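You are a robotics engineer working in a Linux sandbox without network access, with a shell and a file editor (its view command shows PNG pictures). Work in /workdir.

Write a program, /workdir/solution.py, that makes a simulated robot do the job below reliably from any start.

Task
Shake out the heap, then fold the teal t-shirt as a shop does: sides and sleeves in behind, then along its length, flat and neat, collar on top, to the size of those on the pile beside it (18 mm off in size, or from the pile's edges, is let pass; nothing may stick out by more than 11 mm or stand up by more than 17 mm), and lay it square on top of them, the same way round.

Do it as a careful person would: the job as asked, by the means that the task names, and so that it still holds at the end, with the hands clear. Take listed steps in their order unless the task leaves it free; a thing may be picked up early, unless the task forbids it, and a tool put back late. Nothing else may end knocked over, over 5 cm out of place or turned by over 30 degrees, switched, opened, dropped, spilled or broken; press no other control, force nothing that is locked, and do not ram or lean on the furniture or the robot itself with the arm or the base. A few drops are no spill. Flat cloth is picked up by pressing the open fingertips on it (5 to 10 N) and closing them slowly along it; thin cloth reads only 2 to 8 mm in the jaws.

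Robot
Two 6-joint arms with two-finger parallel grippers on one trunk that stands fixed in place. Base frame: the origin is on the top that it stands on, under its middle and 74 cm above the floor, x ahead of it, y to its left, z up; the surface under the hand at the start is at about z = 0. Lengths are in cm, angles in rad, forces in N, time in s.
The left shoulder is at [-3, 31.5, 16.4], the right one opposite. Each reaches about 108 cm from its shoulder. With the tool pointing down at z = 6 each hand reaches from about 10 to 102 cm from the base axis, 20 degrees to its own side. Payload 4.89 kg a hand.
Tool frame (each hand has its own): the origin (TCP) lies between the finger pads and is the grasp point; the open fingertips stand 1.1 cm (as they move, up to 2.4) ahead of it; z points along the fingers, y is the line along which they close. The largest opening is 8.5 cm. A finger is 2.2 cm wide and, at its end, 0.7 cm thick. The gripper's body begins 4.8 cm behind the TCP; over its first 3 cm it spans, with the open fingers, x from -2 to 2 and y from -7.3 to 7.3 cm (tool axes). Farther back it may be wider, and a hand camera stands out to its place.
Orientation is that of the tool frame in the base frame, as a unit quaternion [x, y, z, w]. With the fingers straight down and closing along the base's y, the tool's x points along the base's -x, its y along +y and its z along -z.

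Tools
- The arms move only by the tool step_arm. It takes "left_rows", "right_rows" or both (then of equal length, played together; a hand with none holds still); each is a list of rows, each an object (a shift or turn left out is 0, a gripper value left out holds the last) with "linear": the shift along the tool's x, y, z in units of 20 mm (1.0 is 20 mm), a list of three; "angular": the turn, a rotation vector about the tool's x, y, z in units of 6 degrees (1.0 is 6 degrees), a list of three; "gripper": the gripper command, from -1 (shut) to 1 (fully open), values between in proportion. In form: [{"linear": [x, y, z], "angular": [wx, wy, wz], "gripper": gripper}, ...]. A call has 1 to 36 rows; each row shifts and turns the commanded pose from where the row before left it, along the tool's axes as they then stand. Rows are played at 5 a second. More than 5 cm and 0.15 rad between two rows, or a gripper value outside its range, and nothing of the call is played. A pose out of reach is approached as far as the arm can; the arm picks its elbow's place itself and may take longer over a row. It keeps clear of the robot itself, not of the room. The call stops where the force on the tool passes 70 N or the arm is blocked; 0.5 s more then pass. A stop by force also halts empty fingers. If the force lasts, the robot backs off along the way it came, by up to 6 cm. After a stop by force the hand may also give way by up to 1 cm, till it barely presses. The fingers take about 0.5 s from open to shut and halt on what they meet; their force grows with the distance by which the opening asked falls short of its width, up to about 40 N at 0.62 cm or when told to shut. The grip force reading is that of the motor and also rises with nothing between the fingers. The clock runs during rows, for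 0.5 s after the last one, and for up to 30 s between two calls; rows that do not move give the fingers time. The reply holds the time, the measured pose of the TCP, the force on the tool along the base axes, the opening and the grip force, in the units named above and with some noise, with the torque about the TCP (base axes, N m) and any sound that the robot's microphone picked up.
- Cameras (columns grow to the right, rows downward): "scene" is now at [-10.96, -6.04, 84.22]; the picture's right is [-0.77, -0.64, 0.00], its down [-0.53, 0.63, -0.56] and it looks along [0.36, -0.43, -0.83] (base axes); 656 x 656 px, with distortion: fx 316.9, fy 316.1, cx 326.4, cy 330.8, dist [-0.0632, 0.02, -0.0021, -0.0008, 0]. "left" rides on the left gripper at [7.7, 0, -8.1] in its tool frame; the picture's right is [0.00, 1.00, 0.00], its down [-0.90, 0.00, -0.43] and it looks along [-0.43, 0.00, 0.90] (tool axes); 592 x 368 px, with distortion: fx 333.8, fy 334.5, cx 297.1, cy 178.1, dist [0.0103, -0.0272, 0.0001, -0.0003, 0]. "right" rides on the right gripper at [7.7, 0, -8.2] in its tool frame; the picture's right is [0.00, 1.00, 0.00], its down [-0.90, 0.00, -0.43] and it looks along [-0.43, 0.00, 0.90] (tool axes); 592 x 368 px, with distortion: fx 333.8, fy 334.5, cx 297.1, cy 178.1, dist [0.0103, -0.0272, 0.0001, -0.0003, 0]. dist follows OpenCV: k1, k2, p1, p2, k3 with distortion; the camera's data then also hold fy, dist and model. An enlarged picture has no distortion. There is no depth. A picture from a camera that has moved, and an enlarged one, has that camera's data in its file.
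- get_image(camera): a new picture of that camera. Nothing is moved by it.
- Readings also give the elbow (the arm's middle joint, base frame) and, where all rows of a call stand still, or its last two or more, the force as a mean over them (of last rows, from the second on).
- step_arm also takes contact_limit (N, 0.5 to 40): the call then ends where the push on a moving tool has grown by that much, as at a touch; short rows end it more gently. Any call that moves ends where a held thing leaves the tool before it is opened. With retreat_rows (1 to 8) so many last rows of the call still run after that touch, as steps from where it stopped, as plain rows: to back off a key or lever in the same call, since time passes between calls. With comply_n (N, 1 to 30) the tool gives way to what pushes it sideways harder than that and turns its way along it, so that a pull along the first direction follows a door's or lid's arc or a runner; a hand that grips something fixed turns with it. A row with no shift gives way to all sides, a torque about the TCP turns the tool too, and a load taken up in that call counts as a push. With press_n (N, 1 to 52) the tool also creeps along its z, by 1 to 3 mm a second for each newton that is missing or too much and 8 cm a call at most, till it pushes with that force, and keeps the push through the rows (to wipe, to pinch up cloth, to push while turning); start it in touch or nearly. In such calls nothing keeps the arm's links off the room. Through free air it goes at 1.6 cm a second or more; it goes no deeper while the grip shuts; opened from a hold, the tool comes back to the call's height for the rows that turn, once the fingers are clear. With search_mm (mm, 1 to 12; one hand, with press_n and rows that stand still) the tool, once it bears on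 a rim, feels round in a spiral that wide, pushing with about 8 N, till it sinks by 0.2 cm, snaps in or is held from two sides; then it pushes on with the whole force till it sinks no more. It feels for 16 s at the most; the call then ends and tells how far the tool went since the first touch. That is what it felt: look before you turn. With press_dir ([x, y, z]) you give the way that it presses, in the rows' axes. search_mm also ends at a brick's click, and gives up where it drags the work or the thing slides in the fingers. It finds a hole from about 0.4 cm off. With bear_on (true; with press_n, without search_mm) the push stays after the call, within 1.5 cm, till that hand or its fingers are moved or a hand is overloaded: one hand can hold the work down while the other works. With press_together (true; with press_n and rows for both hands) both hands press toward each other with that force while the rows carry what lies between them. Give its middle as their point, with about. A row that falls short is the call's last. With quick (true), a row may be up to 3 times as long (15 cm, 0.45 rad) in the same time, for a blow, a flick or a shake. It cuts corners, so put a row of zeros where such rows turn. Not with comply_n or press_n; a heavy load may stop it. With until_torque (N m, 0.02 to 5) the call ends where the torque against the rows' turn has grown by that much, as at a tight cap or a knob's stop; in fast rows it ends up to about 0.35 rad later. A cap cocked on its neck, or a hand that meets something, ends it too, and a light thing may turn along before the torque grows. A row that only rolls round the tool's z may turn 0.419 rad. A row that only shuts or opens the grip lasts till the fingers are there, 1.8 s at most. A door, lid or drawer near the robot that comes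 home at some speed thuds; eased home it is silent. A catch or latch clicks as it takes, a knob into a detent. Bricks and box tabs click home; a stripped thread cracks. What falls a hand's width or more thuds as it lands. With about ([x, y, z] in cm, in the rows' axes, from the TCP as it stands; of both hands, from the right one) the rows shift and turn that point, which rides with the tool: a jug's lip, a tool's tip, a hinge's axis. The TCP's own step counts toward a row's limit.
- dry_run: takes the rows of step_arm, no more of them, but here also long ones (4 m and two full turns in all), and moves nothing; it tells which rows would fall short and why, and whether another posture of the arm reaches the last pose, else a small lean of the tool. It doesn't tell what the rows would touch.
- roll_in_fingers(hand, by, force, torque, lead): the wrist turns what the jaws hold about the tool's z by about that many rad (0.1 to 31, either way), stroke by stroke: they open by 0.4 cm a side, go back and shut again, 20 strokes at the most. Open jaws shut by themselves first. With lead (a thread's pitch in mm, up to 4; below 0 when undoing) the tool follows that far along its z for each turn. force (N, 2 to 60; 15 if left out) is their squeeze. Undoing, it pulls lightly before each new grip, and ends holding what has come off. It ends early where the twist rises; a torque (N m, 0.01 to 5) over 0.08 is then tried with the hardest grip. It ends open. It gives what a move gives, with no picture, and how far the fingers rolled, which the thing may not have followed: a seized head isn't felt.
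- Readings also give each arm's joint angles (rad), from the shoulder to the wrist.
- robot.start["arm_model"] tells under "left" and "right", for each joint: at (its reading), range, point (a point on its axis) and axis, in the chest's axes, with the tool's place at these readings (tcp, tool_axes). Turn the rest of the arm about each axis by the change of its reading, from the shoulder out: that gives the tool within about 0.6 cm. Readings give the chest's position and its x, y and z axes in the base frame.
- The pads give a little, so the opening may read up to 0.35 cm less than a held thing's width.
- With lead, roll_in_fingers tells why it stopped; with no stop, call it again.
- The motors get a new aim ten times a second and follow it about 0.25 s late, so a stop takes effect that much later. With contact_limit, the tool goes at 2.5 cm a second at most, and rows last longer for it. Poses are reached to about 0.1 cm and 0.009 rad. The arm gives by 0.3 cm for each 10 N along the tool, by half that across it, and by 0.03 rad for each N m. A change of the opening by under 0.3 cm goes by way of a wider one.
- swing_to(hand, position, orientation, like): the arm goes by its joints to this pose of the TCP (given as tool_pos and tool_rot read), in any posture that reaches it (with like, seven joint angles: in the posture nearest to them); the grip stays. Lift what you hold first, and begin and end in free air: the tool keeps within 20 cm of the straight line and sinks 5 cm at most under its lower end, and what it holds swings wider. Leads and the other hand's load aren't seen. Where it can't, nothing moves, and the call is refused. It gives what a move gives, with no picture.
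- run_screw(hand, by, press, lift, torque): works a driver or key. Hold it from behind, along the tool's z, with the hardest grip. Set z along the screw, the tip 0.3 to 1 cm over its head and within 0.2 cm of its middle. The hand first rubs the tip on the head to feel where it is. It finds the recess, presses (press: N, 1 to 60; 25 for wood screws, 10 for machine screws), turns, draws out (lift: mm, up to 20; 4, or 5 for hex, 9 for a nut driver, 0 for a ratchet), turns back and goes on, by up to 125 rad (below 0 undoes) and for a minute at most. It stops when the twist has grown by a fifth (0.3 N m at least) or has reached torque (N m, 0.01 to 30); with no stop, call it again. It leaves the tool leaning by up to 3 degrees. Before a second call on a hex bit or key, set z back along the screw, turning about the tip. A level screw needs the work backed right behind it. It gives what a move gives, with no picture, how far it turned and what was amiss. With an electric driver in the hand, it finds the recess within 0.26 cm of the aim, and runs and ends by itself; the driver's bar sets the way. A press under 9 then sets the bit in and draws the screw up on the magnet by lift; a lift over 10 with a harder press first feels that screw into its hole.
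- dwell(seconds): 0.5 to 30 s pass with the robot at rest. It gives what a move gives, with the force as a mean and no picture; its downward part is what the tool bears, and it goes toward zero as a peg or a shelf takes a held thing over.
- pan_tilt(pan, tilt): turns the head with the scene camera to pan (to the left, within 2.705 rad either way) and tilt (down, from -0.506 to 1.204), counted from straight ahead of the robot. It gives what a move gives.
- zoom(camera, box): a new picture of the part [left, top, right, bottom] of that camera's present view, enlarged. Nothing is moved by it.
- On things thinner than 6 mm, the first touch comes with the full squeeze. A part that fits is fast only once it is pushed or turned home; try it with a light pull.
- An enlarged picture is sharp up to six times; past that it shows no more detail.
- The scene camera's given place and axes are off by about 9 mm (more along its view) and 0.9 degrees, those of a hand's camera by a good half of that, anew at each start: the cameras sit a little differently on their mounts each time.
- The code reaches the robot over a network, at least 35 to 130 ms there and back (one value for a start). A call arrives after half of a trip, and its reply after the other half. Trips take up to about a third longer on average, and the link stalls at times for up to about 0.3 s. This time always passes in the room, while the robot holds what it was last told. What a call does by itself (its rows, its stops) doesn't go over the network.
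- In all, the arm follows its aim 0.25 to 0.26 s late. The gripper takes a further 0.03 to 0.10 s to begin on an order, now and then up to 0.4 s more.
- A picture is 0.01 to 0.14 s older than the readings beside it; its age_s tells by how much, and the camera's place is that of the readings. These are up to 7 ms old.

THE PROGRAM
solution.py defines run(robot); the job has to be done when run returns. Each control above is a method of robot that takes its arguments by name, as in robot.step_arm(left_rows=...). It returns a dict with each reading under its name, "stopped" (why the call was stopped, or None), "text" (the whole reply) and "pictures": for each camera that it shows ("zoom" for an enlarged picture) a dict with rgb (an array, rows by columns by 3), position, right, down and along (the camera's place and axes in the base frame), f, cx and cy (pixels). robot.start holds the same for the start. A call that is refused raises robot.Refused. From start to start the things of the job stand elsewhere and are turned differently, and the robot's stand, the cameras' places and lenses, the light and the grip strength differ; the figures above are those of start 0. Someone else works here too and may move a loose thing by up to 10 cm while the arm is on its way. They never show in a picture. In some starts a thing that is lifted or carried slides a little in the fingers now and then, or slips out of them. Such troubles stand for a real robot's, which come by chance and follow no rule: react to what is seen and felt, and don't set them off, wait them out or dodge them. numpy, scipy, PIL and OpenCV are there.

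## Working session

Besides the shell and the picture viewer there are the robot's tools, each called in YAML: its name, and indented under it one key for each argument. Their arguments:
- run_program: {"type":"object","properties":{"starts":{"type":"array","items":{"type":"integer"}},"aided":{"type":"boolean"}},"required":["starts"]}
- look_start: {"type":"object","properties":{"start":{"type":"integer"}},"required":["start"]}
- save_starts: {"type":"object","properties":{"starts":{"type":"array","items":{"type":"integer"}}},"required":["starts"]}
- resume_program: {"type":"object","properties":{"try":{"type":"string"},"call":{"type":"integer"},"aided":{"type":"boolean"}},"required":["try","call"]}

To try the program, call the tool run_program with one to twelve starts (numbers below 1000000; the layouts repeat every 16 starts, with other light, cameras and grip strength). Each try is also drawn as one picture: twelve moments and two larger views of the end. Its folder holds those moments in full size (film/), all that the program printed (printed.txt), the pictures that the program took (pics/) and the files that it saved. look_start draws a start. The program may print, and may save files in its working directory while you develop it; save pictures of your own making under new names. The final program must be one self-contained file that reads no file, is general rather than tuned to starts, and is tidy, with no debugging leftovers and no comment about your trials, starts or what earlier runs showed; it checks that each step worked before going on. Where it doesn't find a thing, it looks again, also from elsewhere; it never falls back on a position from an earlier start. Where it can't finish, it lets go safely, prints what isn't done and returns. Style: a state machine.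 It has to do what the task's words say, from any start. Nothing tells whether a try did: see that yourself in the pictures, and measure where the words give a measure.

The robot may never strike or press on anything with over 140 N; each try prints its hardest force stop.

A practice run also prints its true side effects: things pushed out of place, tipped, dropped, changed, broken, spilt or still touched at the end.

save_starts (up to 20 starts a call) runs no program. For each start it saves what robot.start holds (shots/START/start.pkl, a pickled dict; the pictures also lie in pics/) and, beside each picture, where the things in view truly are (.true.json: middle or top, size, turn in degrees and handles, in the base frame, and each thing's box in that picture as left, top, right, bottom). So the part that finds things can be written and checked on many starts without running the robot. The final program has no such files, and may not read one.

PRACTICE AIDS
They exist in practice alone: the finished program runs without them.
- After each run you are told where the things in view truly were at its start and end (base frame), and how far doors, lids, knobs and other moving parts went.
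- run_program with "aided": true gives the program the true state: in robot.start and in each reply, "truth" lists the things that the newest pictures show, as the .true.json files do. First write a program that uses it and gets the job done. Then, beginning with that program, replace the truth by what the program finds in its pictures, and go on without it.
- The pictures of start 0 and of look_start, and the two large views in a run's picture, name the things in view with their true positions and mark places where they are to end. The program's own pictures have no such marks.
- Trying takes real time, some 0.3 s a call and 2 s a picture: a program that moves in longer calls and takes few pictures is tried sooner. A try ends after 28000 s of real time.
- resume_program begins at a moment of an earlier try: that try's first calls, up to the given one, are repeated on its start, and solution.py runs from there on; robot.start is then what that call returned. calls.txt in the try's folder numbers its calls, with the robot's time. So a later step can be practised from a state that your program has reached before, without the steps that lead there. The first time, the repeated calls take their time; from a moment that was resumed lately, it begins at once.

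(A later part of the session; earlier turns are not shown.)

```bash
cd /workdir && sed -n 340,680p dev/p3_job.py
```

```text
        for name, *pair in pairs:
            if all(pair) and self.hangs[-MOST_IN_A_ROW[name]:] != [name] * MOST_IN_A_ROW[name]:
                left, right = sorted(pair, key=lambda spot: -spot[0][1])
                if self.take_pair(shirt, name, left, right) or self.take_pair(shirt, name, right, left):
                    return self.spread
        spots = [spot for _, *pair in pairs for spot in pair if spot]
        if misfit < 0.7 and not spots:
            normal = turned(X, lie[3])
            self.holder = self.take_one(shirt, [(shirt.reach(shirt.centre, -normal, 0 * X), -normal)], 3.0)
            self.by_corner = False
            return self.shake_out
        away = 180 + self.random.uniform(-50, 50)
        spots += [shirt.tip(toward(away + more)) for more in (0, 45, -45, 90, -90)]
        self.holder, self.by_corner = self.take_one(shirt, spots, 3.0), True
        return self.shake_out

    def take_pair(self, shirt, name, left, right):
        """Pinches two handles, if the hands can get at them this way round."""
        worker = self.worker
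        turn, apart = nearest(90 - heading(left[0] - right[0]), 0), np.linalg.norm(left[0] - right[0])
        grips = {h: worker.grip_for(h, *spot, later=turn) for h, spot in zip(HANDS, (left, right))}
        if abs(turn) > 115 or apart < 18 or self.pile.beyond(np.array([left[0], right[0]])).min() < 3:
            return False
        if not worker.can_pinch(grips):
            return False
        self.hangs.append(name)
        self.span = SPANS[name]
        worker.pinch(grips, shirt)
        return True

    def right_way_round(self, shirt, lie):
        """Whether the shirt lies face down in front of the robot, with the collar toward it."""
        self.shirt = shirt
        self.centre, self.axis = body_frame(shirt, lie)
        from_base = np.linalg.norm(self.centre - self.worker.base[self.pile_hand])
        return (shirt.front is None and self.axis[0] < -0.95 and abs(self.centre[1]) < 5.5 and from_base > 49.5
                and 55.5 < self.centre[0] - HEM[1] < self.worker.wall - 2.5)

    def outward(self, hand):
        return -SIDE[hand] * left_of(self.axis)

    def creasing(self):
        """By how much the outline falls short of that of a smooth body with even shoulders."""
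        def extent(d, offset):
            return (self.shirt.reach(self.centre, d, offset) - self.centre) @ d

        axis, outs = self.axis, [self.outward(h) for h in HANDS]
        if min(((self.shirt.outline - self.centre) @ out).max() for out in outs) < 15.5:
            return np.inf
        sides = [extent(out, v * axis) for out in outs for v in (-20, -12, -4, 1)]
        hem = [extent(-axis, 14 * out) for out in outs]
        shoulders = [extent(axis, 8.3 * out) for out in outs]
        slopes = [extent(axis, 12 * out) - extent(axis, 16 * out) for out in outs]
        faults = [16.4 - min(sides), 22.9 - min(hem), 22 - min(shoulders), np.ptp(shoulders) - 1.3, max(slopes) - 2.3]
        note("flat", self.centre, axis, "faults", np.array(faults))
        return max(faults)

    def sleeve_spot(self, out):
        """The point on the outline to take a sleeve by, a little below the shoulder's end."""
        offsets = self.shirt.outline - self.centre
        along = (offsets @ self.axis)[(offsets @ (out + 0.3 * self.axis)).argmax()]
        return self.shirt.reach(self.centre, out, max(along - 1.8, 9) * self.axis)

    def smooth_shoulders(self):
        """Draws the sleeves apart on the table, which pulls the pleats out from between them."""
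        worker, outs, lean = self.worker, {h: self.outward(h) for h in HANDS}, (18, 0)
        self.smoothings += 1
        worker.pinch({h: Grip(self.sleeve_spot(out), out, jaw_yaw(out, 0), worker.bite(2.6)) for h, out in outs.items()},
                     self.shirt)
        middle, turn, apart = worker.pair()
        worker.both(middle, 1.8, turn, lean=lean).go()
        worker.both(middle, 1.8, turn, np.clip(48, apart + 1, apart + 14), lean, step=0.5).go(contact_limit=2.5)
        note("smoothed", apart, worker.pair()[2])
        worker.both(middle, 1.3, turn, worker.pair()[2] - 0.6, lean)
        worker.release(outs, 2)
        worker.park()
        return self.inspect

    # ---- states: folding

    def fold_line(self):
        """How far from the middle the sides are folded; a little is left for the folds to ease out."""
        return self.pile.width / 2 - 0.8

    def fold_side(self, hand):
        """Folds in the side and sleeve by this hand, drawing the sleeve on until the fold is seen to be in place."""
        worker, shirt, centre, axis, other = self.worker, self.shirt, self.centre, self.axis, OTHER[hand]
        out, line, bite = self.outward(hand), self.fold_line(), worker.bite(2.5)
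        grips = {hand: Grip(shirt.reach(centre, out, -20 * axis), out, jaw_yaw(out, 0), bite),
                 other: Grip(self.sleeve_spot(out), out, jaw_yaw(out, 180 * SIDE[hand]), bite)}
        if min((g.xy - centre) @ out for g in grips.values()) < line + 3:
            self.resume = self.inspect
            raise Setback("the side does not lie open")
        edges = worker.pinch(grips, shirt)
        ends = {h: edges[h] + out * (bite - 2 * ((g.xy - centre) @ out - line - 0.3)) for h, g in grips.items()}
        worker.arc(ends, {hand: 1.2, other: 1.4 if hand == "right" else 2.2}, 10)
        worker.go()
        seen = self.overview(0.8).edge - centre
        fold = seen[(abs(seen @ axis - 14) < 6) & (seen @ out > line - 2)] @ out
        excess = np.percentile(fold, 60) - line if len(fold) > 6 else 0.0
        note("excess", excess, len(fold))
        worker.by([other], -out * np.clip(2 * excess - 0.5, 0, 5), step=2.5)
        worker.release(every(HANDS, -out))
        worker.fast({h: pose(worker.at[h][:2] + (12 * (h != hand), 12 * SIDE[h]), 28, g.yaw / 2) for h, g in grips.items()})
        worker.park()

    def fold_first_side(self):
        self.fold_side("right")
        return self.check_first_side

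    def check_first_side(self):
        self.resume = self.inspect
        self.shirt, out = self.overview(0.8), self.outward("right")
        distance, slope, bulge = self.shirt.side(self.centre, out, self.axis, (-21, 19))
        off = distance - self.fold_line()
        print("  first fold %.1f from its line, slope %.3f, bulge %.1f" % (off, slope, bulge))
        if abs(off) > 1.5 or abs(slope) > 0.075 or bulge > 1.0:
            raise Setback("the first side is not folded cleanly")
        self.centre, self.axis = self.centre + out * off, unit(self.axis + slope * out)
        self.resume = self.check_first_side
        return self.fold_second_side

    def fold_second_side(self):
        self.fold_side("left")
        return self.check_strip

    def check_strip(self):
        self.resume = self.inspect
        self.shirt = self.overview(0.8)
        strip = Box.fit(self.shirt, self.axis)
        print("  strip:", strip)
        if strip.length < 30:
            return self.check_piece
        if not -3.2 < strip.width - self.pile.width < 0.5 or strip.bulge > 1.4 or strip.length < 44:
            raise Setback("the sides are not folded cleanly")
        self.resume = self.check_strip
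        return self.fold_length

    def corner_grips(self, shirt, box, d, inset, bite):
        """For each hand a grip on a folded piece's end toward d, the inset from its side."""
        grips = {}
        for hand in HANDS:
            out = left_of(d) * np.sign(left_of(d)[1]) * SIDE[hand]
            side = (shirt.reach(box.centre, out, d * (box.length / 2 - 5.5)) - box.centre) @ out
            xy = shirt.reach(box.centre, d, out * (side - inset))
            grips[hand] = Grip(xy, d, jaw_yaw(d, -90 * SIDE[hand]), bite, self.worker.off_mast(hand, xy))
        return grips

    def fold_length(self):
        """Folds the shoulders over onto the hem, which turns the collar up."""
        worker, shirt = self.worker, self.shirt
        strip = Box.fit(shirt, self.axis)
        axis, bite = strip.axis, worker.bite(4.2)
        hem, shoulders = (self.corner_grips(shirt, strip, s * axis, 1.9, bite) for s in (-1, 1))
        ends = worker.locate(hem, shirt, thickness=0.6)
        worker.pinch(shoulders, shirt, thickness=0.6, press=9)
        start, end = worker.pair()[0], (ends["left"] + ends["right"]) / 2 + (bite - 0.7) * axis
        way = unit(end - start)
        mirrored = {h: worker.at[h][:2] + way * ((start + end - 2 * worker.at[h][:2]) @ way) for h in HANDS}
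        worker.arc(mirrored, every(HANDS, 1.9), 12, -16 * X)
        worker.release(every(HANDS, -axis), 3.5)
        worker.park()
        return self.check_piece

    def check_piece(self):
        """Measures the shirt folded on the table; one that is not of the pile's size must be spread again."""
        self.resume = self.inspect
        self.shirt = self.overview(1.0)
        self.piece, _, patches = self.measure(see_shirt, self.shirt.centre, 1.0)
        print("  folded shirt:", self.piece)
        fault = self.fault_of(self.piece, patches, 0.3)
        if fault:
            raise Setback("the folded shirt " + fault)
        self.resume = self.check_piece
        return self.fetch_pile

    def fault_of(self, piece, patches, slack=0.0):
        """What is wrong with the folded shirt itself, if anything."""
        if not any(patch.front is not None and (patch.front - piece.centre) @ piece.axis < 0 for patch in patches):
            return "does not lie collar up"
        if max(abs(piece.width - self.pile.width), abs(piece.length - self.pile.length)) > 1.8 + slack:
            return "is not of the pile's size"
        return "has an edge that sticks out" if piece.bulge > 1.1 + slack else None

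    # ---- states: onto the pile

    def fetch_pile(self):
        """Slides the pile in between the robot and the folded shirt, where both hands reach it."""
        piece = self.piece
        goal = piece.centre - piece.axis * ((piece.length + self.pile.length) / 2 + FINGER_ROOM)
        goal += piece.axis * max(0, MAST_RADIUS + 0.6 + self.pile.length / 2 - goal @ piece.axis)
        self.look_at_pile(self.pile.centre)
        if self.in_lane(self.pile.centre):
            self.set_pile_aside()
        for _ in range(3):
            self.slide_pile(goal, piece.axis)
            top, pictures, patches = self.measure(see_pile, goal, PILE_HEIGHT - 1)
            self.pile = top.grown(PILE_RIM)
            print("  pile:", self.pile)
            collar = np.mean([collar_score(*view, PILE_HEIGHT) for view in zip(pictures, patches)])
            note("collar", collar, "goal", goal, heading(piece.axis))
            if collar < 0.8:
                print("  the pile's collar faces the robot, and the shirt cannot be drawn onto it that way")
                return self.give_up
            along, across = turned(self.pile.centre - goal, -np.radians(heading(piece.axis)))
            if -2.5 < along < 0.7 and abs(across) < 1.3 and self.pile.axis @ piece.axis > 0.997:
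                self.worker.park()
                return self.stack
        raise Setback("the pile did not come along")

    def stack(self):
        """Takes the folded shirt by its fold and draws it up onto the pile."""
        worker, pile = self.worker, self.pile
        shirt = self.overview(1.0)
        piece = Box.fit(shirt, X)
        if np.linalg.norm(piece.corners() - Box.fit(self.shirt, X).corners(), axis=1).max() > 0.9:
            raise Setback("the folded shirt has been disturbed")
        worker.pinch(self.corner_grips(shirt, piece, -piece.axis, 2.4, worker.bite(2.9)), shirt, thickness=1.0, press=9)
        middle, turn, _ = worker.pair()
        swing = heading(pile.axis) - heading(self.piece.axis)
        goal = pile.centre + turned(middle - self.piece.centre, np.radians(swing))
        self.resume, self.pats = self.check_stack, 0
        worker.both(middle - piece.axis, 7, turn, step=2.2)
        worker.both(goal + 20 * pile.axis, 11, turn + swing, step=2.4)
        worker.both(goal + 10 * pile.axis, 11, turn + swing, step=2.4).go()
        worker.check_hold()
        worker.both(goal, PILE_HEIGHT + 2.3, turn + swing, lean=(12, 0), step=1.8).wait().by(HANDS, z=-1, rows=2)
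        worker.release(every(HANDS, -pile.axis), 2)
        worker.park()
        return self.check_stack

    def check_stack(self):
        """Measures the shirt on the pile. A hump is patted down; a shirt that is not neat is folded anew."""
        pile, self.resume = self.pile, self.inspect
        top, pictures, patches = self.measure(see_shirt, pile.centre, PILE_HEIGHT + 1.0)
        edges = np.mean([pile.beyond(patch.outline).max() for patch in patches])
        edges = max(edges, abs(pile.beyond(top.corners())).max())
        self.hump, rise = highest_hump(pictures, top, PILE_HEIGHT + 2.4)
        print("  on the pile: %s; %.1f from the edges, stands up by %.1f" % (top, edges, rise))
        self.fault = self.fault_of(top, patches) or ("does not lie square on the pile" if edges > 1.8 else None)
        if not self.fault and rise > 0.9 and self.pats < 2:
            return self.pat_down
        self.fault = self.fault or ("does not lie flat" if rise > 1.6 else None)
        if self.fault and self.visits["stack"] < 4:
            raise Setback("the shirt " + self.fault)
        self.stacked, self.resume = True, self.find_stack
        return self.return_pile

    def pat_down(self):
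        self.resume, self.pats = self.check_stack, self.pats + 1
        self.worker.park()
        self.worker.pat("left" if self.hump[1] > self.pile.centre[1] else "right", self.hump, PILE_HEIGHT)
        return self.check_stack

    # ---- states: the pile goes home

    def return_pile(self):
        """Chooses the next push: sideways to the pile's lane, then along the lane."""
        x, y = self.pile.centre
        if abs(y - self.lane()) > 3.5 and x > self.worker.base[self.pile_hand][0] + self.pile.length / 3:
            return self.push_aside
        return self.push_along if x > self.home.centre[0] + 2 else self.finish

    def push_pile(self, path, face, reach):
        """Pushes the pile along a path of (centre, heading), at the edge that lies that far off at the face's angle."""
        path = [(self.pile.centre, heading(self.pile.axis)), *path]
        self.worker.push(self.pile_hand, [(centre + reach * toward(angle + face) + 0.6 * toward(angle), angle + face)
                                          for centre, angle in path])
        self.pile = self.pile.moved(path[-1][0], toward(path[-1][1]))
        return self.find_stack

    def push_aside(self):
        """Where the pile has to get round the arm's base, it is turned so as to be pushed square on."""
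        (x, y), lane, base = self.pile.centre, self.lane(), self.worker.base[self.pile_hand]
        way, path = np.sign(lane - y), []
        if way * y + 10 < way * base[1] < way * lane:
            passing = np.array([max(x, base[0] + BASE_RADIUS + 6 + self.pile.length / 2), base[1]])
            slant = heading(passing - (x, y)) - 90 * way
            path, x = [((passing + 2 * self.pile.centre) / 3, slant), (passing, slant)], passing[0]
        return self.push_pile([*path, (np.array([x + 2, lane]), 0.0)], -90 * way, self.pile.width / 2)

    def push_along(self):
        goal = np.array([self.home.centre[0], self.lane()])
        halfway = np.array([(goal[0] + self.pile.centre[0]) / 2, goal[1]])
        turn = np.clip(heading(self.home.axis), -8, 8) / 2
        return self.push_pile([(halfway, 0.0), (goal, turn)], 0, self.pile.length / 2 + 0.6)

    def find_stack(self):
        patch = self.close_look("pile", see_shirt, self.pile_hand, self.pile.centre, PILE_HEIGHT + 1.2)
        top = Box.fit(patch, self.pile.axis)
        print("  pile:", top)
        self.pile = self.pile.moved(top.centre, top.axis)
        return self.return_pile

    def finish(self):
        self.worker.by([self.pile_hand], 10 * X, 6).go()
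        return self.report

    def report(self):
        """Says what is not done, if anything."""
        undone = ["the shirt " + self.fault] if self.fault else []
        if self.pile_moved and (np.linalg.norm(self.pile.centre - self.home.centre) > 4.5
                                or self.pile.axis @ self.home.axis < 0.9):
            undone.append("the pile is not back in its place")
        print("Not done: %s." % "; ".join(undone) if undone else "Done: the folded shirt lies square on the pile.")

    # ---- states: when things go wrong

    def recover(self):
        self.worker.let_go(PILE_HEIGHT * self.pile_moved)
        if min(self.worker.reading[h + "_opening"] for h in HANDS) < OPEN / 2:
            print("  a gripper no longer opens")
            return self.give_up
        self.retried.append(self.resume)
        if self.retried[-3:] == [self.resume] * 3 and self.resume not in (self.survey, self.find_stack):
            self.retried.clear()
            return self.inspect
        return self.resume

    def give_up(self):
        """Lets go, and puts the pile back if it is bare."""
        self.fault = (self.fault or "was not seen in its place") if self.stacked else "is not folded and on the pile"
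        try:
            self.worker.let_go(PILE_HEIGHT * self.pile_moved)
            if self.pile_moved and not self.stacked:
                self.look_at_pile(self.pile.centre)
                if self.in_front(self.pile.centre):
                    self.set_pile_aside()
                self.slide_pile(self.home.centre)
                self.worker.park()
        except (Setback, self.worker.robot.Refused) as setback:
            print("  setback:", setback)
        return self.report


def run(robot):
    Job(robot).run()
```

```bash
cd /workdir && cat dev/p1_see.py
```

```text
# -------------------------------------------------------------------- seeing

WOOD = np.array([0.24, -0.42])


def project(picture, points):
    ray = points - picture["position"]
    depth = ray @ picture["along"]
    seen = depth > 0.5 * np.linalg.norm(ray, axis=-1)
    x, y = (ray @ picture[axis] / np.where(seen, depth, 1e3) for axis in ("right", "down"))
    if picture.get("dist") is not None:
        k1, k2, p1, p2, k3 = picture["dist"]
        r = x * x + y * y
        scale = 1 + k1 * r + k2 * r ** 2 + k3 * r ** 3
        x, y = (x * scale + 2 * p1 * x * y + p2 * (r + 2 * x * x),
                y * scale + 2 * p2 * x * y + p1 * (r + 2 * y * y))
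    pixels = np.stack([picture["f"] * x + picture["cx"], picture.get("fy", picture["f"]) * y + picture["cy"]], -1)
    return np.where(seen[..., None], pixels, -9).astype(np.float32)


class Plan:
    """A level grid onto which pictures are redrawn as if seen from straight above."""

    def __init__(self, low, high, cell):
        self.low, self.cell = np.array(low, float), cell
        self.xy = np.stack(np.meshgrid(*(np.arange(a, b, cell) for a, b in zip(low, high)), indexing="ij"), -1)

    @classmethod
    def around(cls, xy, radius, cell):
        return cls(np.subtract(xy, radius), np.add(xy, radius + 1e-6), cell)

    def view(self, picture, z):
        pixels = project(picture, np.dstack([self.xy, np.full(self.xy.shape[:2], z)]))
        return cv2.remap(picture["rgb"], pixels[..., 0], pixels[..., 1], cv2.INTER_LINEAR)

    def sample(self, field, xy):
        return ndimage.map_coordinates(field, np.moveaxis((xy - self.low) / self.cell, -1, 0), order=1, mode="nearest")

    def distance(self, mask):
        """Distance to the mask's outline, below zero inside it."""
        inside, outside = (cv2.distanceTransform(m.astype(np.uint8), cv2.DIST_L2, cv2.DIST_MASK_PRECISE)
                           for m in (mask, ~mask))
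        return np.clip(np.where(mask, 0.5 - inside, outside - 0.5) * self.cell, -99, 99)


def chroma(rgb, cast=(0.0, 0.0)):
    """Red and blue against green, on a log scale, and the green itself."""
    red, green, blue = np.moveaxis(cv2.GaussianBlur(rgb.astype(np.float32), (0, 0), 0.8) + 2, -1, 0)
    return np.log(red / green) - cast[0], np.log(blue / green) - cast[1], green


def colour_cast(picture):
    """How far this camera's colours are off, judged by the wood in front of the robot."""
    red, blue, _ = chroma(Plan((15, -40), (54, 40), 0.5).view(picture, 0))
    wood = (red > 0.06) & (red < 0.42) & (blue < -0.2)
    return np.array([np.median(red[wood]), np.median(blue[wood])]) - WOOD if wood.sum() > 200 else np.zeros(2)


def morph(mask, operation, size):
    return cv2.morphologyEx(mask.astype(np.uint8), operation, np.ones((size, size), np.uint8)) > 0


def main_parts(mask):
    labels, count = ndimage.label(morph(mask, cv2.MORPH_OPEN, 3))
    sizes = np.bincount(labels.ravel())[1:]
    return np.isin(labels, 1 + np.flatnonzero(sizes > 0.08 * sizes.max())) if count else labels > 0


def colours(rgb, cast):
    """Masks of the teal shirt, of the yellow print on its front, of the pile's orange top and of bare wood."""
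    red, blue, green = chroma(rgb, cast)
    teal = morph(main_parts((red + blue < -0.46) & (red < -0.3)), cv2.MORPH_DILATE, 5) & (red < -0.15)
    yellow = np.zeros_like(teal)
    if teal.any():
        bright = green > 1.18 * np.median(green[teal])
        labels, _ = ndimage.label(morph(bright & (blue < -0.64) & (red > -0.05) & (red < 0.38), cv2.MORPH_OPEN, 3))
        yellow = np.isin(labels, labels[morph(teal, cv2.MORPH_DILATE, 7) & (labels > 0)])
        teal = ndimage.binary_fill_holes(morph(teal | yellow, cv2.MORPH_CLOSE, 5))
    orange = (red > 0.38) & (red - blue > 0.96) & ~teal
    if orange.any():
        orange = main_parts(orange & (red > np.percentile(red[orange], 70) - 0.14))
    return teal, yellow, ndimage.binary_fill_holes(orange), (red > 0.1) & (blue < -0.22) & ~teal & ~orange


class Patch:
    """What a picture shows of a thing, in plan. Its edge is the part of its outline that nothing hides."""

    def __init__(self, plan, mask, ground):
        self.plan, self.mask = plan, mask
        self.points = plan.xy[mask]
        self.area = len(self.points) * plan.cell ** 2
        self.centre = self.points.mean(0)
        self.outside = plan.distance(mask)
        self.off_ground = plan.distance(ground)
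        contours = cv2.findContours(mask.astype(np.uint8), cv2.RETR_EXTERNAL, cv2.CHAIN_APPROX_NONE)[0]
        self.outline = np.vstack(contours)[:, 0, ::-1] * plan.cell + plan.low
        self.edge = self.outline[plan.sample(self.off_ground, self.outline) < 0.9]
        self.shown = len(self.edge) / len(self.outline)
        self.front = None

    def reach(self, origin, d, offset):
        """The outline's farthest point along d, on the line that passes the origin at that offset."""
        across = unit(offset) if np.any(offset) else left_of(d)
        near = self.outline[abs((self.outline - origin - offset) @ across) < 1.1]
        if not len(near):
            raise Setback("the shirt is not where it was laid")
        return origin + offset + d * ((near - origin) @ d).max()

    def tip(self, d):
        """The outline's farthest point along d, and the way that it points."""
        along = self.outline @ d
        farthest = self.outline[along.argmax()]
        tip = self.outline[(along > along.max() - 0.4) & (np.linalg.norm(self.outline - farthest, axis=1) < 3)].mean(0)
        return tip, unit(tip - self.points[np.linalg.norm(self.points - tip, axis=1) < 6].mean(0))

    def corners(self):
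        """Tips all round, with the share of their surroundings that the thing covers."""
        tips = [self.tip(toward(angle)) for angle in range(0, 360, 15)]
        return [(xy, out, (np.linalg.norm(self.points - xy, axis=1) < 5).sum() * self.plan.cell ** 2 / (25 * np.pi))
                for xy, out in tips]

    def side(self, origin, out, axis, span):
        """A line through the outline on that side: its distance at the origin, its slope and the worst bulge."""
        stations = np.arange(*span, 1.5)
        distances = np.array([(self.reach(origin, out, axis * v) - origin) @ out for v in stations])
        undented = distances > np.percentile(distances, 70) - 2.2
        stations, distances = stations[undented], distances[undented]
        slope, distance = np.polyfit(stations, distances, 1)
        return distance, slope, (distances - distance - slope * stations).max()


def see_shirt(picture, plan, z=0.5):
    teal, yellow, orange, wood = colours(plan.view(picture, z), picture["cast"])
    if teal.sum() * plan.cell ** 2 < 8:
        return None
    shirt = Patch(plan, teal, wood | orange)
    if yellow.sum() * plan.cell ** 2 > 1.5:
        shirt.front = plan.xy[yellow].mean(0)
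    return shirt


def see_pile(picture, plan, z):
    _, _, orange, wood = colours(plan.view(picture, z), picture["cast"])
    return Patch(plan, orange, wood) if orange.sum() * plan.cell ** 2 > 25 else None


def table_end(picture, origin, d, farthest):
    """How far from the origin the wood ends along d, or the farthest if it goes on."""
    steps = np.arange(0, farthest, 0.25)
    xy = origin + steps[:, None, None] * d + np.arange(-14, 14, 0.5)[:, None] * left_of(d)
    pixels = project(picture, np.dstack([xy, np.zeros(xy.shape[:2])]))
    red, blue, _ = chroma(cv2.remap(picture["rgb"], pixels[..., 0], pixels[..., 1], cv2.INTER_LINEAR), picture["cast"])
    wood = ((red - blue > 0.54) & (red > 0.12)).mean(1) > 0.12
    ends = np.flatnonzero(morph(wood[:, None], cv2.MORPH_OPEN, 7))
    return steps[ends[-1]] if len(ends) else 0.0


class Box:
    """The rectangle that a folded piece fills; bulge tells how far anything sticks out of its sides."""

    def __init__(self, centre, axis, width, length, bulge=0.0):
        self.centre, self.axis, self.width, self.length, self.bulge = centre, axis, width, length, bulge

    @classmethod
    def fit(cls, patch, axis):
        """The rectangle whose axis lies nearest to the given one; a corner of the patch may be hidden."""
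        def gaps(angle):
            outline = turned(patch.outline, -np.radians(angle))
            return np.minimum(abs(outline - np.percentile(outline, (4, 96), axis=0)[:, None]).min((0, 2)), 1).sum()

        centre, axis = patch.centre, toward(nearest(min(range(90), key=gaps), heading(axis), 90))
        for _ in range(2):
            along, across = (patch.outline - centre) @ axis, (patch.outline - centre) @ left_of(axis)
            first, last = np.percentile(along, (1, 99))
            centre, length = centre + axis * (first + last) / 2, last - first
            left, right = (patch.side(centre, s * left_of(axis), axis, (-0.36 * length, 0.36 * length)) for s in (1, -1))
            bulge = max(across.max() - left[0], -across.min() - right[0])
            centre = centre + left_of(axis) * (left[0] - right[0]) / 2
            axis = unit(axis + left_of(axis) * (left[1] - right[1]) / 2)
        return cls(centre, axis, left[0] + right[0], length, bulge)

    @classmethod
    def mean(cls, boxes):
        parts = [np.mean([getattr(b, name) for b in boxes], 0) for name in ("centre", "axis", "width", "length", "bulge")]
        return cls(parts[0], unit(parts[1]), *parts[2:])

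    def grown(self, rim):
        return Box(self.centre, self.axis, self.width + 2 * rim, self.length + 2 * rim, self.bulge)

    def moved(self, centre, axis):
        return Box(np.asarray(centre, float), axis, self.width, self.length)

    def beyond(self, xy):
        """How far points lie outside the rectangle; below zero inside it."""
        offset = xy - self.centre
        return np.maximum(abs(offset @ self.axis) - self.length / 2, abs(offset @ left_of(self.axis)) - self.width / 2)

    def corners(self):
        return np.array([self.centre + (a * self.length * self.axis + b * self.width * left_of(self.axis)) / 2
                         for a in (1, -1) for b in (1, -1)])

    def __str__(self):
        return "%.1f x %.1f at (%.1f, %.1f) heading %.0f, bulge %.1f" % (
            self.width, self.length, *self.centre, heading(self.axis), self.bulge)


def collar_score(picture, patch, z):
    """How much more the seams of a collar show at a piece's forward end than at the other; above 1 if it is there."""
    box = Box.fit(patch, X)
    plan = Plan.around(box.centre, 18, 0.15)
    shade = np.log(chroma(plan.view(picture, z))[2])
    seams = np.minimum(abs(cv2.GaussianBlur(shade, (0, 0), 1.5) - cv2.GaussianBlur(shade, (0, 0), 5)), 0.04)
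    along, across = (plan.xy - box.centre) @ box.axis, (plan.xy - box.centre) @ left_of(box.axis)
    ahead, behind = (seams[(abs(s * along - box.length / 2 + 5.5) < 3) & (abs(across) < 5)].mean() for s in (1, -1))
    return ahead / behind


def highest_hump(pictures, box, z):
    """Where a folded piece stands up most over its general level and by how much, by the parallax of two views."""
    def blurred(image, sigma):
        return cv2.GaussianBlur(image, (0, 0), sigma)

    def grain(picture):
        shade = np.log(plan.view(picture, z).sum(-1, np.float32) + 6)
        fine = blurred(shade, 0.8) - blurred(shade, 4)
        return fine / np.sqrt(blurred(fine ** 2, 5) + 1e-6)

    def mismatch(shift):
        moved = cv2.warpAffine(second, np.c_[np.eye(2), -shift], second.shape[::-1], flags=cv2.INTER_CUBIC)
        return blurred((first - moved) ** 2, 5)

    plan = Plan.around(box.centre, 16, 0.12)
    inside = np.maximum(box.beyond(plan.xy), box.beyond(plan.xy + 3 * box.axis)) < -1.2
    first, second = map(grain, pictures)
    match = cv2.matchTemplate(second[45:-45, 45:-45], first[70:-70, 70:-70], cv2.TM_CCOEFF_NORMED)
    offset = np.array(cv2.minMaxLoc(match)[3]) - len(match) // 2
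    here, there = (np.asarray(picture["position"]) for picture in pictures)
    parallax = (here - there)[1::-1] / (here[2] - z) / plan.cell
    steps = np.arange(-2.5, 3.5, 0.1)
    mismatches = np.array([mismatch(offset + step * parallax) for step in steps])
    heights = steps[mismatches.argmin(0)]
    sure = inside & (mismatches.min(0) < 0.6 * np.median(mismatches, 0))
    rise = ndimage.grey_opening(np.where(sure, heights - np.median(heights[inside]), 0), 11)
    return plan.xy[np.unravel_index(blurred(rise, 8).argmax(), rise.shape)], rise.max()


# A t-shirt's outline about its middle: across, and from the hem toward the collar.
HEM, ARMPIT, CUFF_LOW, CUFF_TOP, NECK = np.array([[17.6, -23.9], [17.6, 5.4], [21.4, 4.6], [26.6, 14.2], [5.8, 24.2]])
HALF_OUTLINE = np.array([HEM, ARMPIT, CUFF_LOW, CUFF_TOP, NECK])
PATTERN = np.vstack([HALF_OUTLINE, [[0, 23.5]], HALF_OUTLINE[::-1] * (-1, 1)])
PATTERN_RIM = np.vstack([np.linspace(a, b, max(1, round(np.linalg.norm(b - a) / 3)), endpoint=False)
                         for a, b in zip(PATTERN, np.roll(PATTERN, -1, 0))])
PATTERN_PLAN = Plan.around((0, 0), 70, 0.2)
PATTERN_DISTANCE = PATTERN_PLAN.distance(cv2.fillPoly(
    np.zeros(PATTERN_PLAN.xy.shape[:2], np.uint8),
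    [np.round((PATTERN - PATTERN_PLAN.low)[:, ::-1] / PATTERN_PLAN.cell).astype(np.int32)], 1) > 0)
PRINT = np.array([[0, 7.0]])
ROLL = 0.8
# Places to hold it by: the corner, the point on the edge beside it, and the way out of the cloth there.
HANDLES = {
    "hem": (HEM, HEM - 1.9 * X, -Y),
    "side": (HEM, HEM + 2 * Y, X),
    "cuff": (CUFF_TOP, CUFF_TOP + 2 * unit(CUFF_LOW - CUFF_TOP), unit(CUFF_TOP - NECK)),
}


def laid(lie, uv):
    """Where pattern points come to lie, and how far they are on the unfolded side of the fold.

    A lie is x, y, turn (rad), the fold's normal (rad) and the fold's distance from the origin.
    """
    lie = np.asarray(lie)[..., None, :]
    normal = turned(X, lie[..., 3])
    xy = turned(uv, lie[..., 2]) + lie[..., :2]
    depth = (xy * normal).sum(-1) - lie[..., 4]
    return xy - 2 * np.minimum(depth, 0)[..., None] * normal, depth


def layers(lie, xy):
    """Distances of table points from the part that lies as it is, from the part folded over, and from the fold."""
    lie = np.asarray(lie)[..., None, :]
    normal = turned(X, lie[..., 3])
    depth = (xy * normal).sum(-1) - lie[..., 4]
    kept, folded = (PATTERN_PLAN.sample(PATTERN_DISTANCE, turned(p - lie[..., :2], -lie[..., 2]))
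                    for p in (xy, xy - 2 * depth[..., None] * normal))
    return kept, folded, depth


def misfits(lie, shirt, edge):
    kept, folded, depth = layers(lie, edge)
    rim, rim_depth = laid(lie, PATTERN_RIM)
    in_view = (shirt.plan.sample(shirt.off_ground, rim) < 1.5) & (abs(rim_depth) > 1.5)
    parts = [np.maximum(np.minimum(kept, folded), ROLL - depth),
             np.maximum(shirt.plan.sample(shirt.outside, rim), 0) * in_view]
    if shirt.front is not None:
        stray = np.linalg.norm(laid(lie, PRINT)[0] - shirt.front, axis=-1)
        parts.append(np.repeat(np.maximum(stray - 4.5, 0), len(edge) // 8, -1))
    return np.concatenate(parts, -1)


def fit_lies(shirt):
    """The flat lie and the once-folded lie that explain the outline best, each with its misfit."""
    edge = shirt.edge[np.linspace(0, len(shirt.edge) - 1, 110).astype(int)]
    turns = np.radians(np.arange(0, 360, 12))

    def cost(lie, points):
        return np.mean(np.sqrt(1 + np.minimum(misfits(lie, shirt, points) ** 2, 64)) - 1, -1)

    def refined(lie, free):
        steps = np.diag([0.1, 0.1, 0.004, 0.002, 0.1])[:free]

        def slopes(x):
            ahead, behind = (misfits(np.r_[x, lie[free:]] + s * steps, shirt, edge) for s in (1, -1))
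            return ((ahead - behind) / (2 * steps.sum(1)[:, None])).T

        x = optimize.least_squares(lambda x: misfits(np.r_[x, lie[free:]], shirt, edge), lie[:free], slopes,
                                   loss="soft_l1", x_scale=[1, 1, 0.04, 0.04, 1][:free], max_nfev=25).x
        return cost(np.r_[x, lie[free:]], edge), np.r_[x, lie[free:]]

    def best(guesses, count, free):
        chosen = []
        for lie in guesses[np.argsort(cost(guesses, edge[::3]))[:60]]:
            if len(chosen) < count and all(abs(nearest(lie[2] - c[2], 0, 2 * np.pi)) > 0.3 for c in chosen):
                chosen.append(lie)
        return [refined(lie, free) for lie in chosen]

    flat = best(np.array([[*shirt.centre, turn, 0, -200] for turn in turns]), 2, 3)
    folded = []
    hull = cv2.approxPolyDP(cv2.convexHull(shirt.outline.astype(np.float32)), 1.2, True)[:, 0].astype(float)
    for a, b in sorted(zip(hull, np.roll(hull, -1, 0)), key=lambda ends: -np.linalg.norm(ends[1] - ends[0]))[:3]:
        along = unit(b - a)
        normal = left_of(along) * np.sign(left_of(along) @ (shirt.centre - a))
        foot = a + along * (along @ (shirt.centre - a))
        folded += best(np.array([[*(foot + along * i + normal * j), turn, np.radians(heading(normal)), normal @ a - ROLL]
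                                 for i in range(-9, 10, 3) for j in range(0, 25, 3) for turn in turns]), 4, 5)
    return [min(fits, key=lambda fit: fit[0]) for fits in (flat, folded)]


def body_frame(shirt, lie):
    """Middle of a flat shirt and the way to its collar, going by the body alone, since sleeves lie as they like."""
    def distances(x, points):
        return PATTERN_PLAN.sample(PATTERN_DISTANCE, turned(points - x[:2], -x[2]))

    x = lie[:3]
    for _ in range(3):
        u, v = turned(shirt.edge - x[:2], -x[2]).T
        body = shirt.edge[((v > -19) & (v < 3)) | ((abs(v) > 17) & (abs(u) < 14))]
        x = optimize.least_squares(distances, x, "3-point", loss="soft_l1", f_scale=0.3, x_scale=[1, 1, 0.05],
                                   args=(body,)).x
    return x[:2], turned(Y, x[2])


def find_handle(shirt, lie, name, mirror, inset=0.0):
    """The point on the outline at a handle and the way out there; None if other cloth lies over or under it."""
    corner, point, out = (np.multiply(v, (mirror, 1)) for v in HANDLES[name])
    point = point + inset * unit(point - corner)
    (corner, point, inner, deep), depth = laid(lie, np.array([corner, point, point - out, point - 4 * out]))
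    if abs(depth[1]) < 7:
        along = left_of(turned(X, lie[3]))
        tip, out = shirt.tip(along * np.sign(along @ (point - shirt.centre)))
        return (tip, out) if np.linalg.norm(tip - point) < 9 else None
    kept, folded, _ = layers(lie, np.array([point, deep]))
    near = shirt.outline[np.linalg.norm(shirt.outline - point, axis=1) < (3 if inset else 6.5)]
    if (folded if depth[1] > 0 else kept).min() < 0.5 or len(near) < 8:
        return None
    out = unit(point - inner)
    if not inset:
        point = point + near[(near @ unit(out + unit(corner - point))).argmax()] - corner
    ahead = near[abs((near - point) @ left_of(out)) < 0.8]
    return point + out * ((ahead - point) @ out).max(initial=0), out


def hem_direction(shirt):
    """The way to an end of the outline that is as wide and as square as a hem; None if there is no such end."""
    rim = np.array([(0, u) for u in range(-15, 16, 3)] + [(-v, s * HEM[0]) for s in (1, -1) for v in range(3, 22, 3)])

    def misfit(angle):
        along, across = turned(shirt.outline, -np.radians(angle)).T
        near = across[along > along.max() - 8]
        middle = np.array([along.max() - 0.4, (near.max() + near.min()) / 2])
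        return abs(shirt.plan.sample(shirt.outside, turned(middle + rim, np.radians(angle)))).mean()

    angle = min(range(0, 360, 2), key=misfit)
    return toward(angle) if misfit(angle) < 0.9 else None


def hem_handles(shirt, d):
    """Handles beside the two corners at the outline's end toward d; none unless these are a hem's width apart."""
    corners = [shirt.tip(unit(d + 0.7 * s * left_of(d)))[0] for s in (1, -1)]
    if not 24 < np.linalg.norm(corners[0] - corners[1]) < 39:
        return []
    handles = []
    for corner, other in zip(corners, corners[::-1]):
        ring = shirt.outline[abs(np.linalg.norm(shirt.outline - corner, axis=1) - 7) < 0.5]
        along = unit(ring[(ring @ unit(other - corner)).argmax()] - corner)
        out = left_of(along) * np.sign(left_of(along) @ d)
        near = shirt.outline[np.linalg.norm(shirt.outline - corner, axis=1) < 4]
        point = corner + 1.9 * along
        handles.append((point + out * ((near - point) @ out)[abs((near - point) @ along) < 0.8].max(initial=0), out))
    return handles


def handle_pairs(shirt, lie, rough_lie):
    """Named pairs of handles to hang the shirt by, the most promising first; a covered handle is None."""
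    if rough_lie is not None:
        d = -turned(Y, rough_lie[2])
    else:
        d = hem_direction(shirt) if lie is None else None
    end = [] if d is None else hem_handles(shirt, d)
    if lie is None:
        return [("hem", *end)] if end else []
    hem, side, cuff = ([find_handle(shirt, lie, name, mirror) for mirror in (1, -1)] for name in ("hem", "side", "cuff"))
    beside = [spot or find_handle(shirt, lie, "hem", mirror, 3.5) or find_handle(shirt, lie, "hem", mirror, 7)
              for spot, mirror in zip(hem, (1, -1))]
    sides = sorted(zip(side, cuff), key=lambda pair: sum(spot[0][0] for spot in pair if spot))
    return [("hem", *hem), ("hem", *(end or [None])), ("cuff", *cuff), *(("side", *pair) for pair in sides), ("hem", *beside)]
```

```bash
cd /workdir && ls runs/037_start199 | head; ls runs/037_start199/pics | grep png | tr '\n' ' ' | cut -c1-2500; echo; grep -n 'folded shirt\|strip\|on the pile\|first fold\|excess\|setback' runs/037_start199/log.txt | cut -c1-200
```

```text
001_survey_l.jpg
001_survey_l.pkl
002_survey_r.jpg
002_survey_r.pkl
003_views_s.jpg
003_views_s.pkl
004_side_view_r.jpg
004_side_view_r.pkl
005_above_r.jpg
005_above_r.pkl
000_left.png 000_right.png 000_scene.png 003_left.png 004_right.png 005_scene.png 007_right.png 009_right.png 011_right.png 014_scene.png 017_right.png 019_right.png 022_right.png 029_zoom.png 032_left.png 040_zoom.png 043_right.png 051_zoom.png 056_zoom.png 060_left.png 061_right.png 075_zoom.png 077_scene.png 080_left.png 083_left.png 090_zoom.png 093_right.png 101_zoom.png 104_left.png 112_zoom.png 117_zoom.png 120_right.png 126_zoom.png 129_left.png 136_zoom.png 141_zoom.png 144_left.png 145_right.png 152_zoom.png 157_zoom.png 160_left.png 161_right.png 168_zoom.png 173_zoom.png 176_left.png 177_right.png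 184_zoom.png 189_zoom.png 191_right.png 192_left.png 196_zoom.png 201_zoom.png 203_left.png 204_right.png 208_zoom.png 213_zoom.png 215_left.png 216_right.png 218_left.png 219_right.png 226_zoom.png 228_right.png 230_right.png 232_right.png 241_right.png 250_right.png 252_right.png 254_zoom.png 257_left.png 258_right.png 261_zoom.png 263_zoom.png 265_zoom.png 269_right.png 272_right.png 277_zoom.png 279_scene.png 282_left.png 285_left.png 295_right.png 303_right.png 304_zoom.png 306_scene.png 309_left.png 312_left.png 317_zoom.png 320_right.png 327_zoom.png 330_left.png 336_zoom.png 341_zoom.png 344_left.png 349_zoom.png 352_right.png 359_zoom.png 363_zoom.png 366_left.png 371_zoom.png 375_right.png 381_zoom.png 385_zoom.png 388_left.png 394_zoom.png 397_right.png 403_zoom.png 407_zoom.png 410_left.png 416_zoom.png 419_right.png 425_zoom.png 430_zoom.png 433_left.png 434_right.png 440_zoom.png 444_zoom.png 447_left.png 448_right.png 455_zoom.png 459_zoom.png 462_left.png 463_right.png 469_zoom.png 474_zoom.png 476_right.png 477_left.png 481_zoom.png 485_zoom.png 487_left.png 488_right.png 492_zoom.png 496_zoom.png 498_left.png 499_right.png 502_left.png 503_right.png 510_zoom.png 512_right.png 514_right.png 516_right.png 525_right.png 527_right.png 535_right.png 537_right.png 539_zoom.png 541_left.png 542_right.png 545_zoom.png 547_zoom.png 549_zoom.png 554_right.png 556_right.png 561_zoom.png 563_scene.png 566_left.png 568_left.png 571_left.png 580_right.png 588_right.png 589_zoom.png 591_scene.png 594_left.png 597_left.png 603_zoom.png 606_right.png 612_zoom.png 615_left.png 622_zoom.png 631_right.png 

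82:>>   setback: the left hand holds nothing
87:>>   setback: stopped in row 7 (left hand): the force on the tool passed its limit at 70 N (the readings are from after the stop); the commanded pose is now the measured one
326:  - excess -0.36 43
335:>>   first fold 0.2 from its line, slope -0.046, bulge 0.4
350:  - excess 0.63 42
357:>> 264 s: check_strip
359:>>   strip: 20.3 x 49.2 at (38.4, 2.2) heading -179, bulge 0.3
392:>>   folded shirt: 21.3 x 24.9 at (53.3, 0.2) heading 6, bulge 1.0
475:>>   on the pile: 21.7 x 24.6 at (25.5, -3.3) heading 3, bulge 1.0; 2.0 from the edges, stands up by 0.6
476:>>   setback: the shirt does not lie square on the pile
907:  - excess -0.08 47
916:>>   first fold -0.0 from its line, slope 0.004, bulge 0.3
931:  - excess 0.70 48
938:>> 670 s: check_strip
940:>>   strip: 19.3 x 49.7 at (37.3, 4.1) heading 179, bulge 0.3
975:>>   folded shirt: 21.1 x 24.9 at (51.9, 1.6) heading -2, bulge 1.4
1066:>>   on the pile: 21.4 x 24.0 at (23.8, 2.3) heading -1, bulge 1.2; 1.4 from the edges, stands up by 0.8
1067:>>   setback: the shirt has an edge that sticks out
1240:>> Not done: the shirt is not folded and on the pile.
```

```bash
cd /workdir && cat dev/mont.py; cat dev/sub.py; cat dev/t20.py
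```

```text
import sys, cv2, numpy as np, os
def mont(files,out,cols=3,W=600,H=None,gain=1.0,labels=None):
    ims=[]
    for k,f in enumerate(files):
        im=cv2.imread(f) if isinstance(f,str) else f
        if im is None: continue
        s=W/im.shape[1]
        if H: s=min(s,H/im.shape[0])
        im=cv2.resize(im,None,fx=s,fy=s,interpolation=cv2.INTER_AREA if s<1 else cv2.INTER_CUBIC)
        if gain!=1: im=np.clip(255*(im/255.)**(1/gain),0,255).astype(np.uint8)
        lab=labels[k] if labels else (os.path.basename(f)[:-4] if isinstance(f,str) else str(k))
        cv2.putText(im,lab,(4,14),0,0.45,(0,255,255),1); ims.append(im)
    rows=[]
    for r in range(0,len(ims),cols):
        g=ims[r:r+cols]; h=max(i.shape[0] for i in g)
        row=np.zeros((h,W*min(cols,len(ims)),3),np.uint8)
        for k,i in enumerate(g): row[:i.shape[0],k*W:k*W+i.shape[1]]=i[:,:W]
        rows.append(row)
    cv2.imwrite(out,np.vstack(rows))
if __name__=='__main__':
    cols,W,gain=int(sys.argv[1]),int(sys.argv[2]),float(sys.argv[3])
    mont(sys.argv[4:],'/workdir/pics/m.png',cols,W,gain=gain)
def sub(f,a,b):
    f='/workdir/dev/'+{'0':'p0_head.py','1':'p1_see.py','2':'p2_skill.py','3':'p3_job.py'}.get(f,f)
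    s=open(f).read(); assert s.count(a)==1,(f,s.count(a),a); open(f,'w').write(s.replace(a,b))
def between(f,a,b,new):
    f='/workdir/dev/'+{'0':'p0_head.py','1':'p1_see.py','2':'p2_skill.py','3':'p3_job.py'}.get(f,f)
    s=open(f).read(); assert s.count(a)==1,(f,s.count(a),a); i=s.index(a); j=s.index(b,i+1) if b else len(s); open(f,'w').write(s[:i]+new+s[j:])
import re,sys,glob,numpy as np
np.set_printoptions(precision=2,suppress=True,linewidth=200)
def box(l):
    m=re.search(r'([\d.]+) x ([\d.]+) at \(([-\d.]+), ([-\d.]+)\) heading ([-\d]+), bulge ([\d.]+)',l); return np.array(list(map(float,m.groups())))
R=[]
for d in sorted(sum((glob.glob('runs/%s_*'%r) for r in sys.argv[1:]),[])):
    L=[l for l in open(d+'/log.txt') if l.startswith('>>')]
    for i,l in enumerate(L):
        if 'folded shirt:' in l:
            B=L[:i][::-1]; f=lambda S,k:next((x for x in S if k in x),None)
            pile,strip,piece=box(f(B,'  pile:')),box(f(B,'strip:')),box(l)
            nxt=next((k for k in range(i+1,len(L)) if 'folded shirt:' in L[k]),len(L)); t=f(L[i:nxt],'on the pile:')
            top=box(t) if t else [np.nan]*6
            off=float(re.search(r'fold ([-\d.]+)',f(B,'first fold')).group(1))
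            print(d[5:].replace('start','').ljust(8),'pile %.1f x %.1f'%tuple(pile[:2]),'strip %.1f x %.1f b%.1f'%(*strip[:2],strip[5]),'piece %.1f x %.1f b%.1f'%(*piece[:2],piece[5]),'top %.1f x %.1f b%.1f'%(*top[:2],top[5]),'dW %4.1f %4.1f'%(piece[0]-pile[0],top[0]-pile[0]),'dL %4.1f %4.1f'%(piece[1]-pile[1],top[1]-pile[1]), re.search(r'; (.*)',t).group(1).replace('from the edges, stands up by','') if t else '')
            R.append((pile[0],pile[1],strip[0],strip[1],piece[0]-pile[0],top[0]-pile[0],piece[1]-pile[1],top[1]-pile[1]))
R=np.array(R); print(np.nanmean(R,0),np.nanstd(R,0)); R=R[~np.isnan(R).any(1)]; print(np.corrcoef(R.T)[4:])
```

```bash
cd /workdir && P=runs/037_start199/pics; python3 dev/mont.py 3 560 1.3 $P/213_zoom.png $P/228_right.png $P/230_right.png $P/496_zoom.png $P/512_right.png $P/514_right.png $P/269_right.png $P/554_right.png $P/556_right.png; python3 dev/t20.py 035 036 037
```

```text
037_196  pile 20.7 x 23.3 strip 19.3 x 50.0 b0.1 piece 19.4 x 24.0 b0.2 top 19.4 x 23.7 b0.4 dW -1.3 -1.3 dL  0.7  0.4 0.9  0.8
037_196  pile 20.5 x 23.3 strip 19.1 x 49.6 b0.3 piece 18.1 x 22.9 b0.5 top nan x nan bnan dW -2.4  nan dL -0.4  nan 
037_196  pile 20.5 x 23.3 strip 19.5 x 50.4 b0.4 piece 19.1 x 24.3 b0.5 top 19.3 x 24.1 b0.2 dW -1.4 -1.2 dL  1.0  0.8 1.5  0.9
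037_199  pile 21.5 x 24.0 strip 20.3 x 49.2 b0.3 piece 21.3 x 24.9 b1.0 top 21.7 x 24.6 b1.0 dW -0.2  0.2 dL  0.9  0.6 2.0  0.6
037_199  pile 21.1 x 24.1 strip 19.3 x 49.7 b0.3 piece 21.1 x 24.9 b1.4 top 21.4 x 24.0 b1.2 dW  0.0  0.3 dL  0.8 -0.1 1.4  0.8
037_202  pile 21.0 x 23.9 strip 19.4 x 48.2 b0.7 piece 20.5 x 23.3 b0.2 top 21.4 x 24.4 b0.4 dW -0.5  0.4 dL -0.6  0.5 0.8  1.8
037_202  pile 21.0 x 23.8 strip 19.5 x 48.2 b0.2 piece 20.9 x 22.6 b0.1 top 21.6 x 24.1 b0.2 dW -0.1  0.6 dL -1.2  0.3 1.0  0.9
037_203  pile 21.1 x 24.0 strip 19.4 x 49.0 b0.4 piece 20.4 x 22.8 b0.3 top 20.9 x 25.1 b0.4 dW -0.7 -0.2 dL -1.2  1.1 1.0  1.4
037_203  pile 21.1 x 24.0 strip 19.5 x 48.3 b0.6 piece 20.3 x 24.8 b0.3 top 20.7 x 24.7 b0.3 dW -0.8 -0.4 dL  0.8  0.7 0.7  1.0
[20.94 23.74 19.48 49.18 -0.82 -0.2   0.09  0.54] [0.31 0.32 0.32 0.77 0.73 0.68 0.88 0.34]
[[ 0.76  0.81  0.29 -0.52  1.    0.95 -0.31 -0.51]
 [ 0.7   0.8   0.23 -0.7   0.95  1.   -0.51 -0.36]
 [-0.11 -0.26  0.26  0.61 -0.31 -0.51  1.   -0.21]
 [-0.07 -0.12  0.19 -0.05 -0.51 -0.36 -0.21  1.  ]]
```

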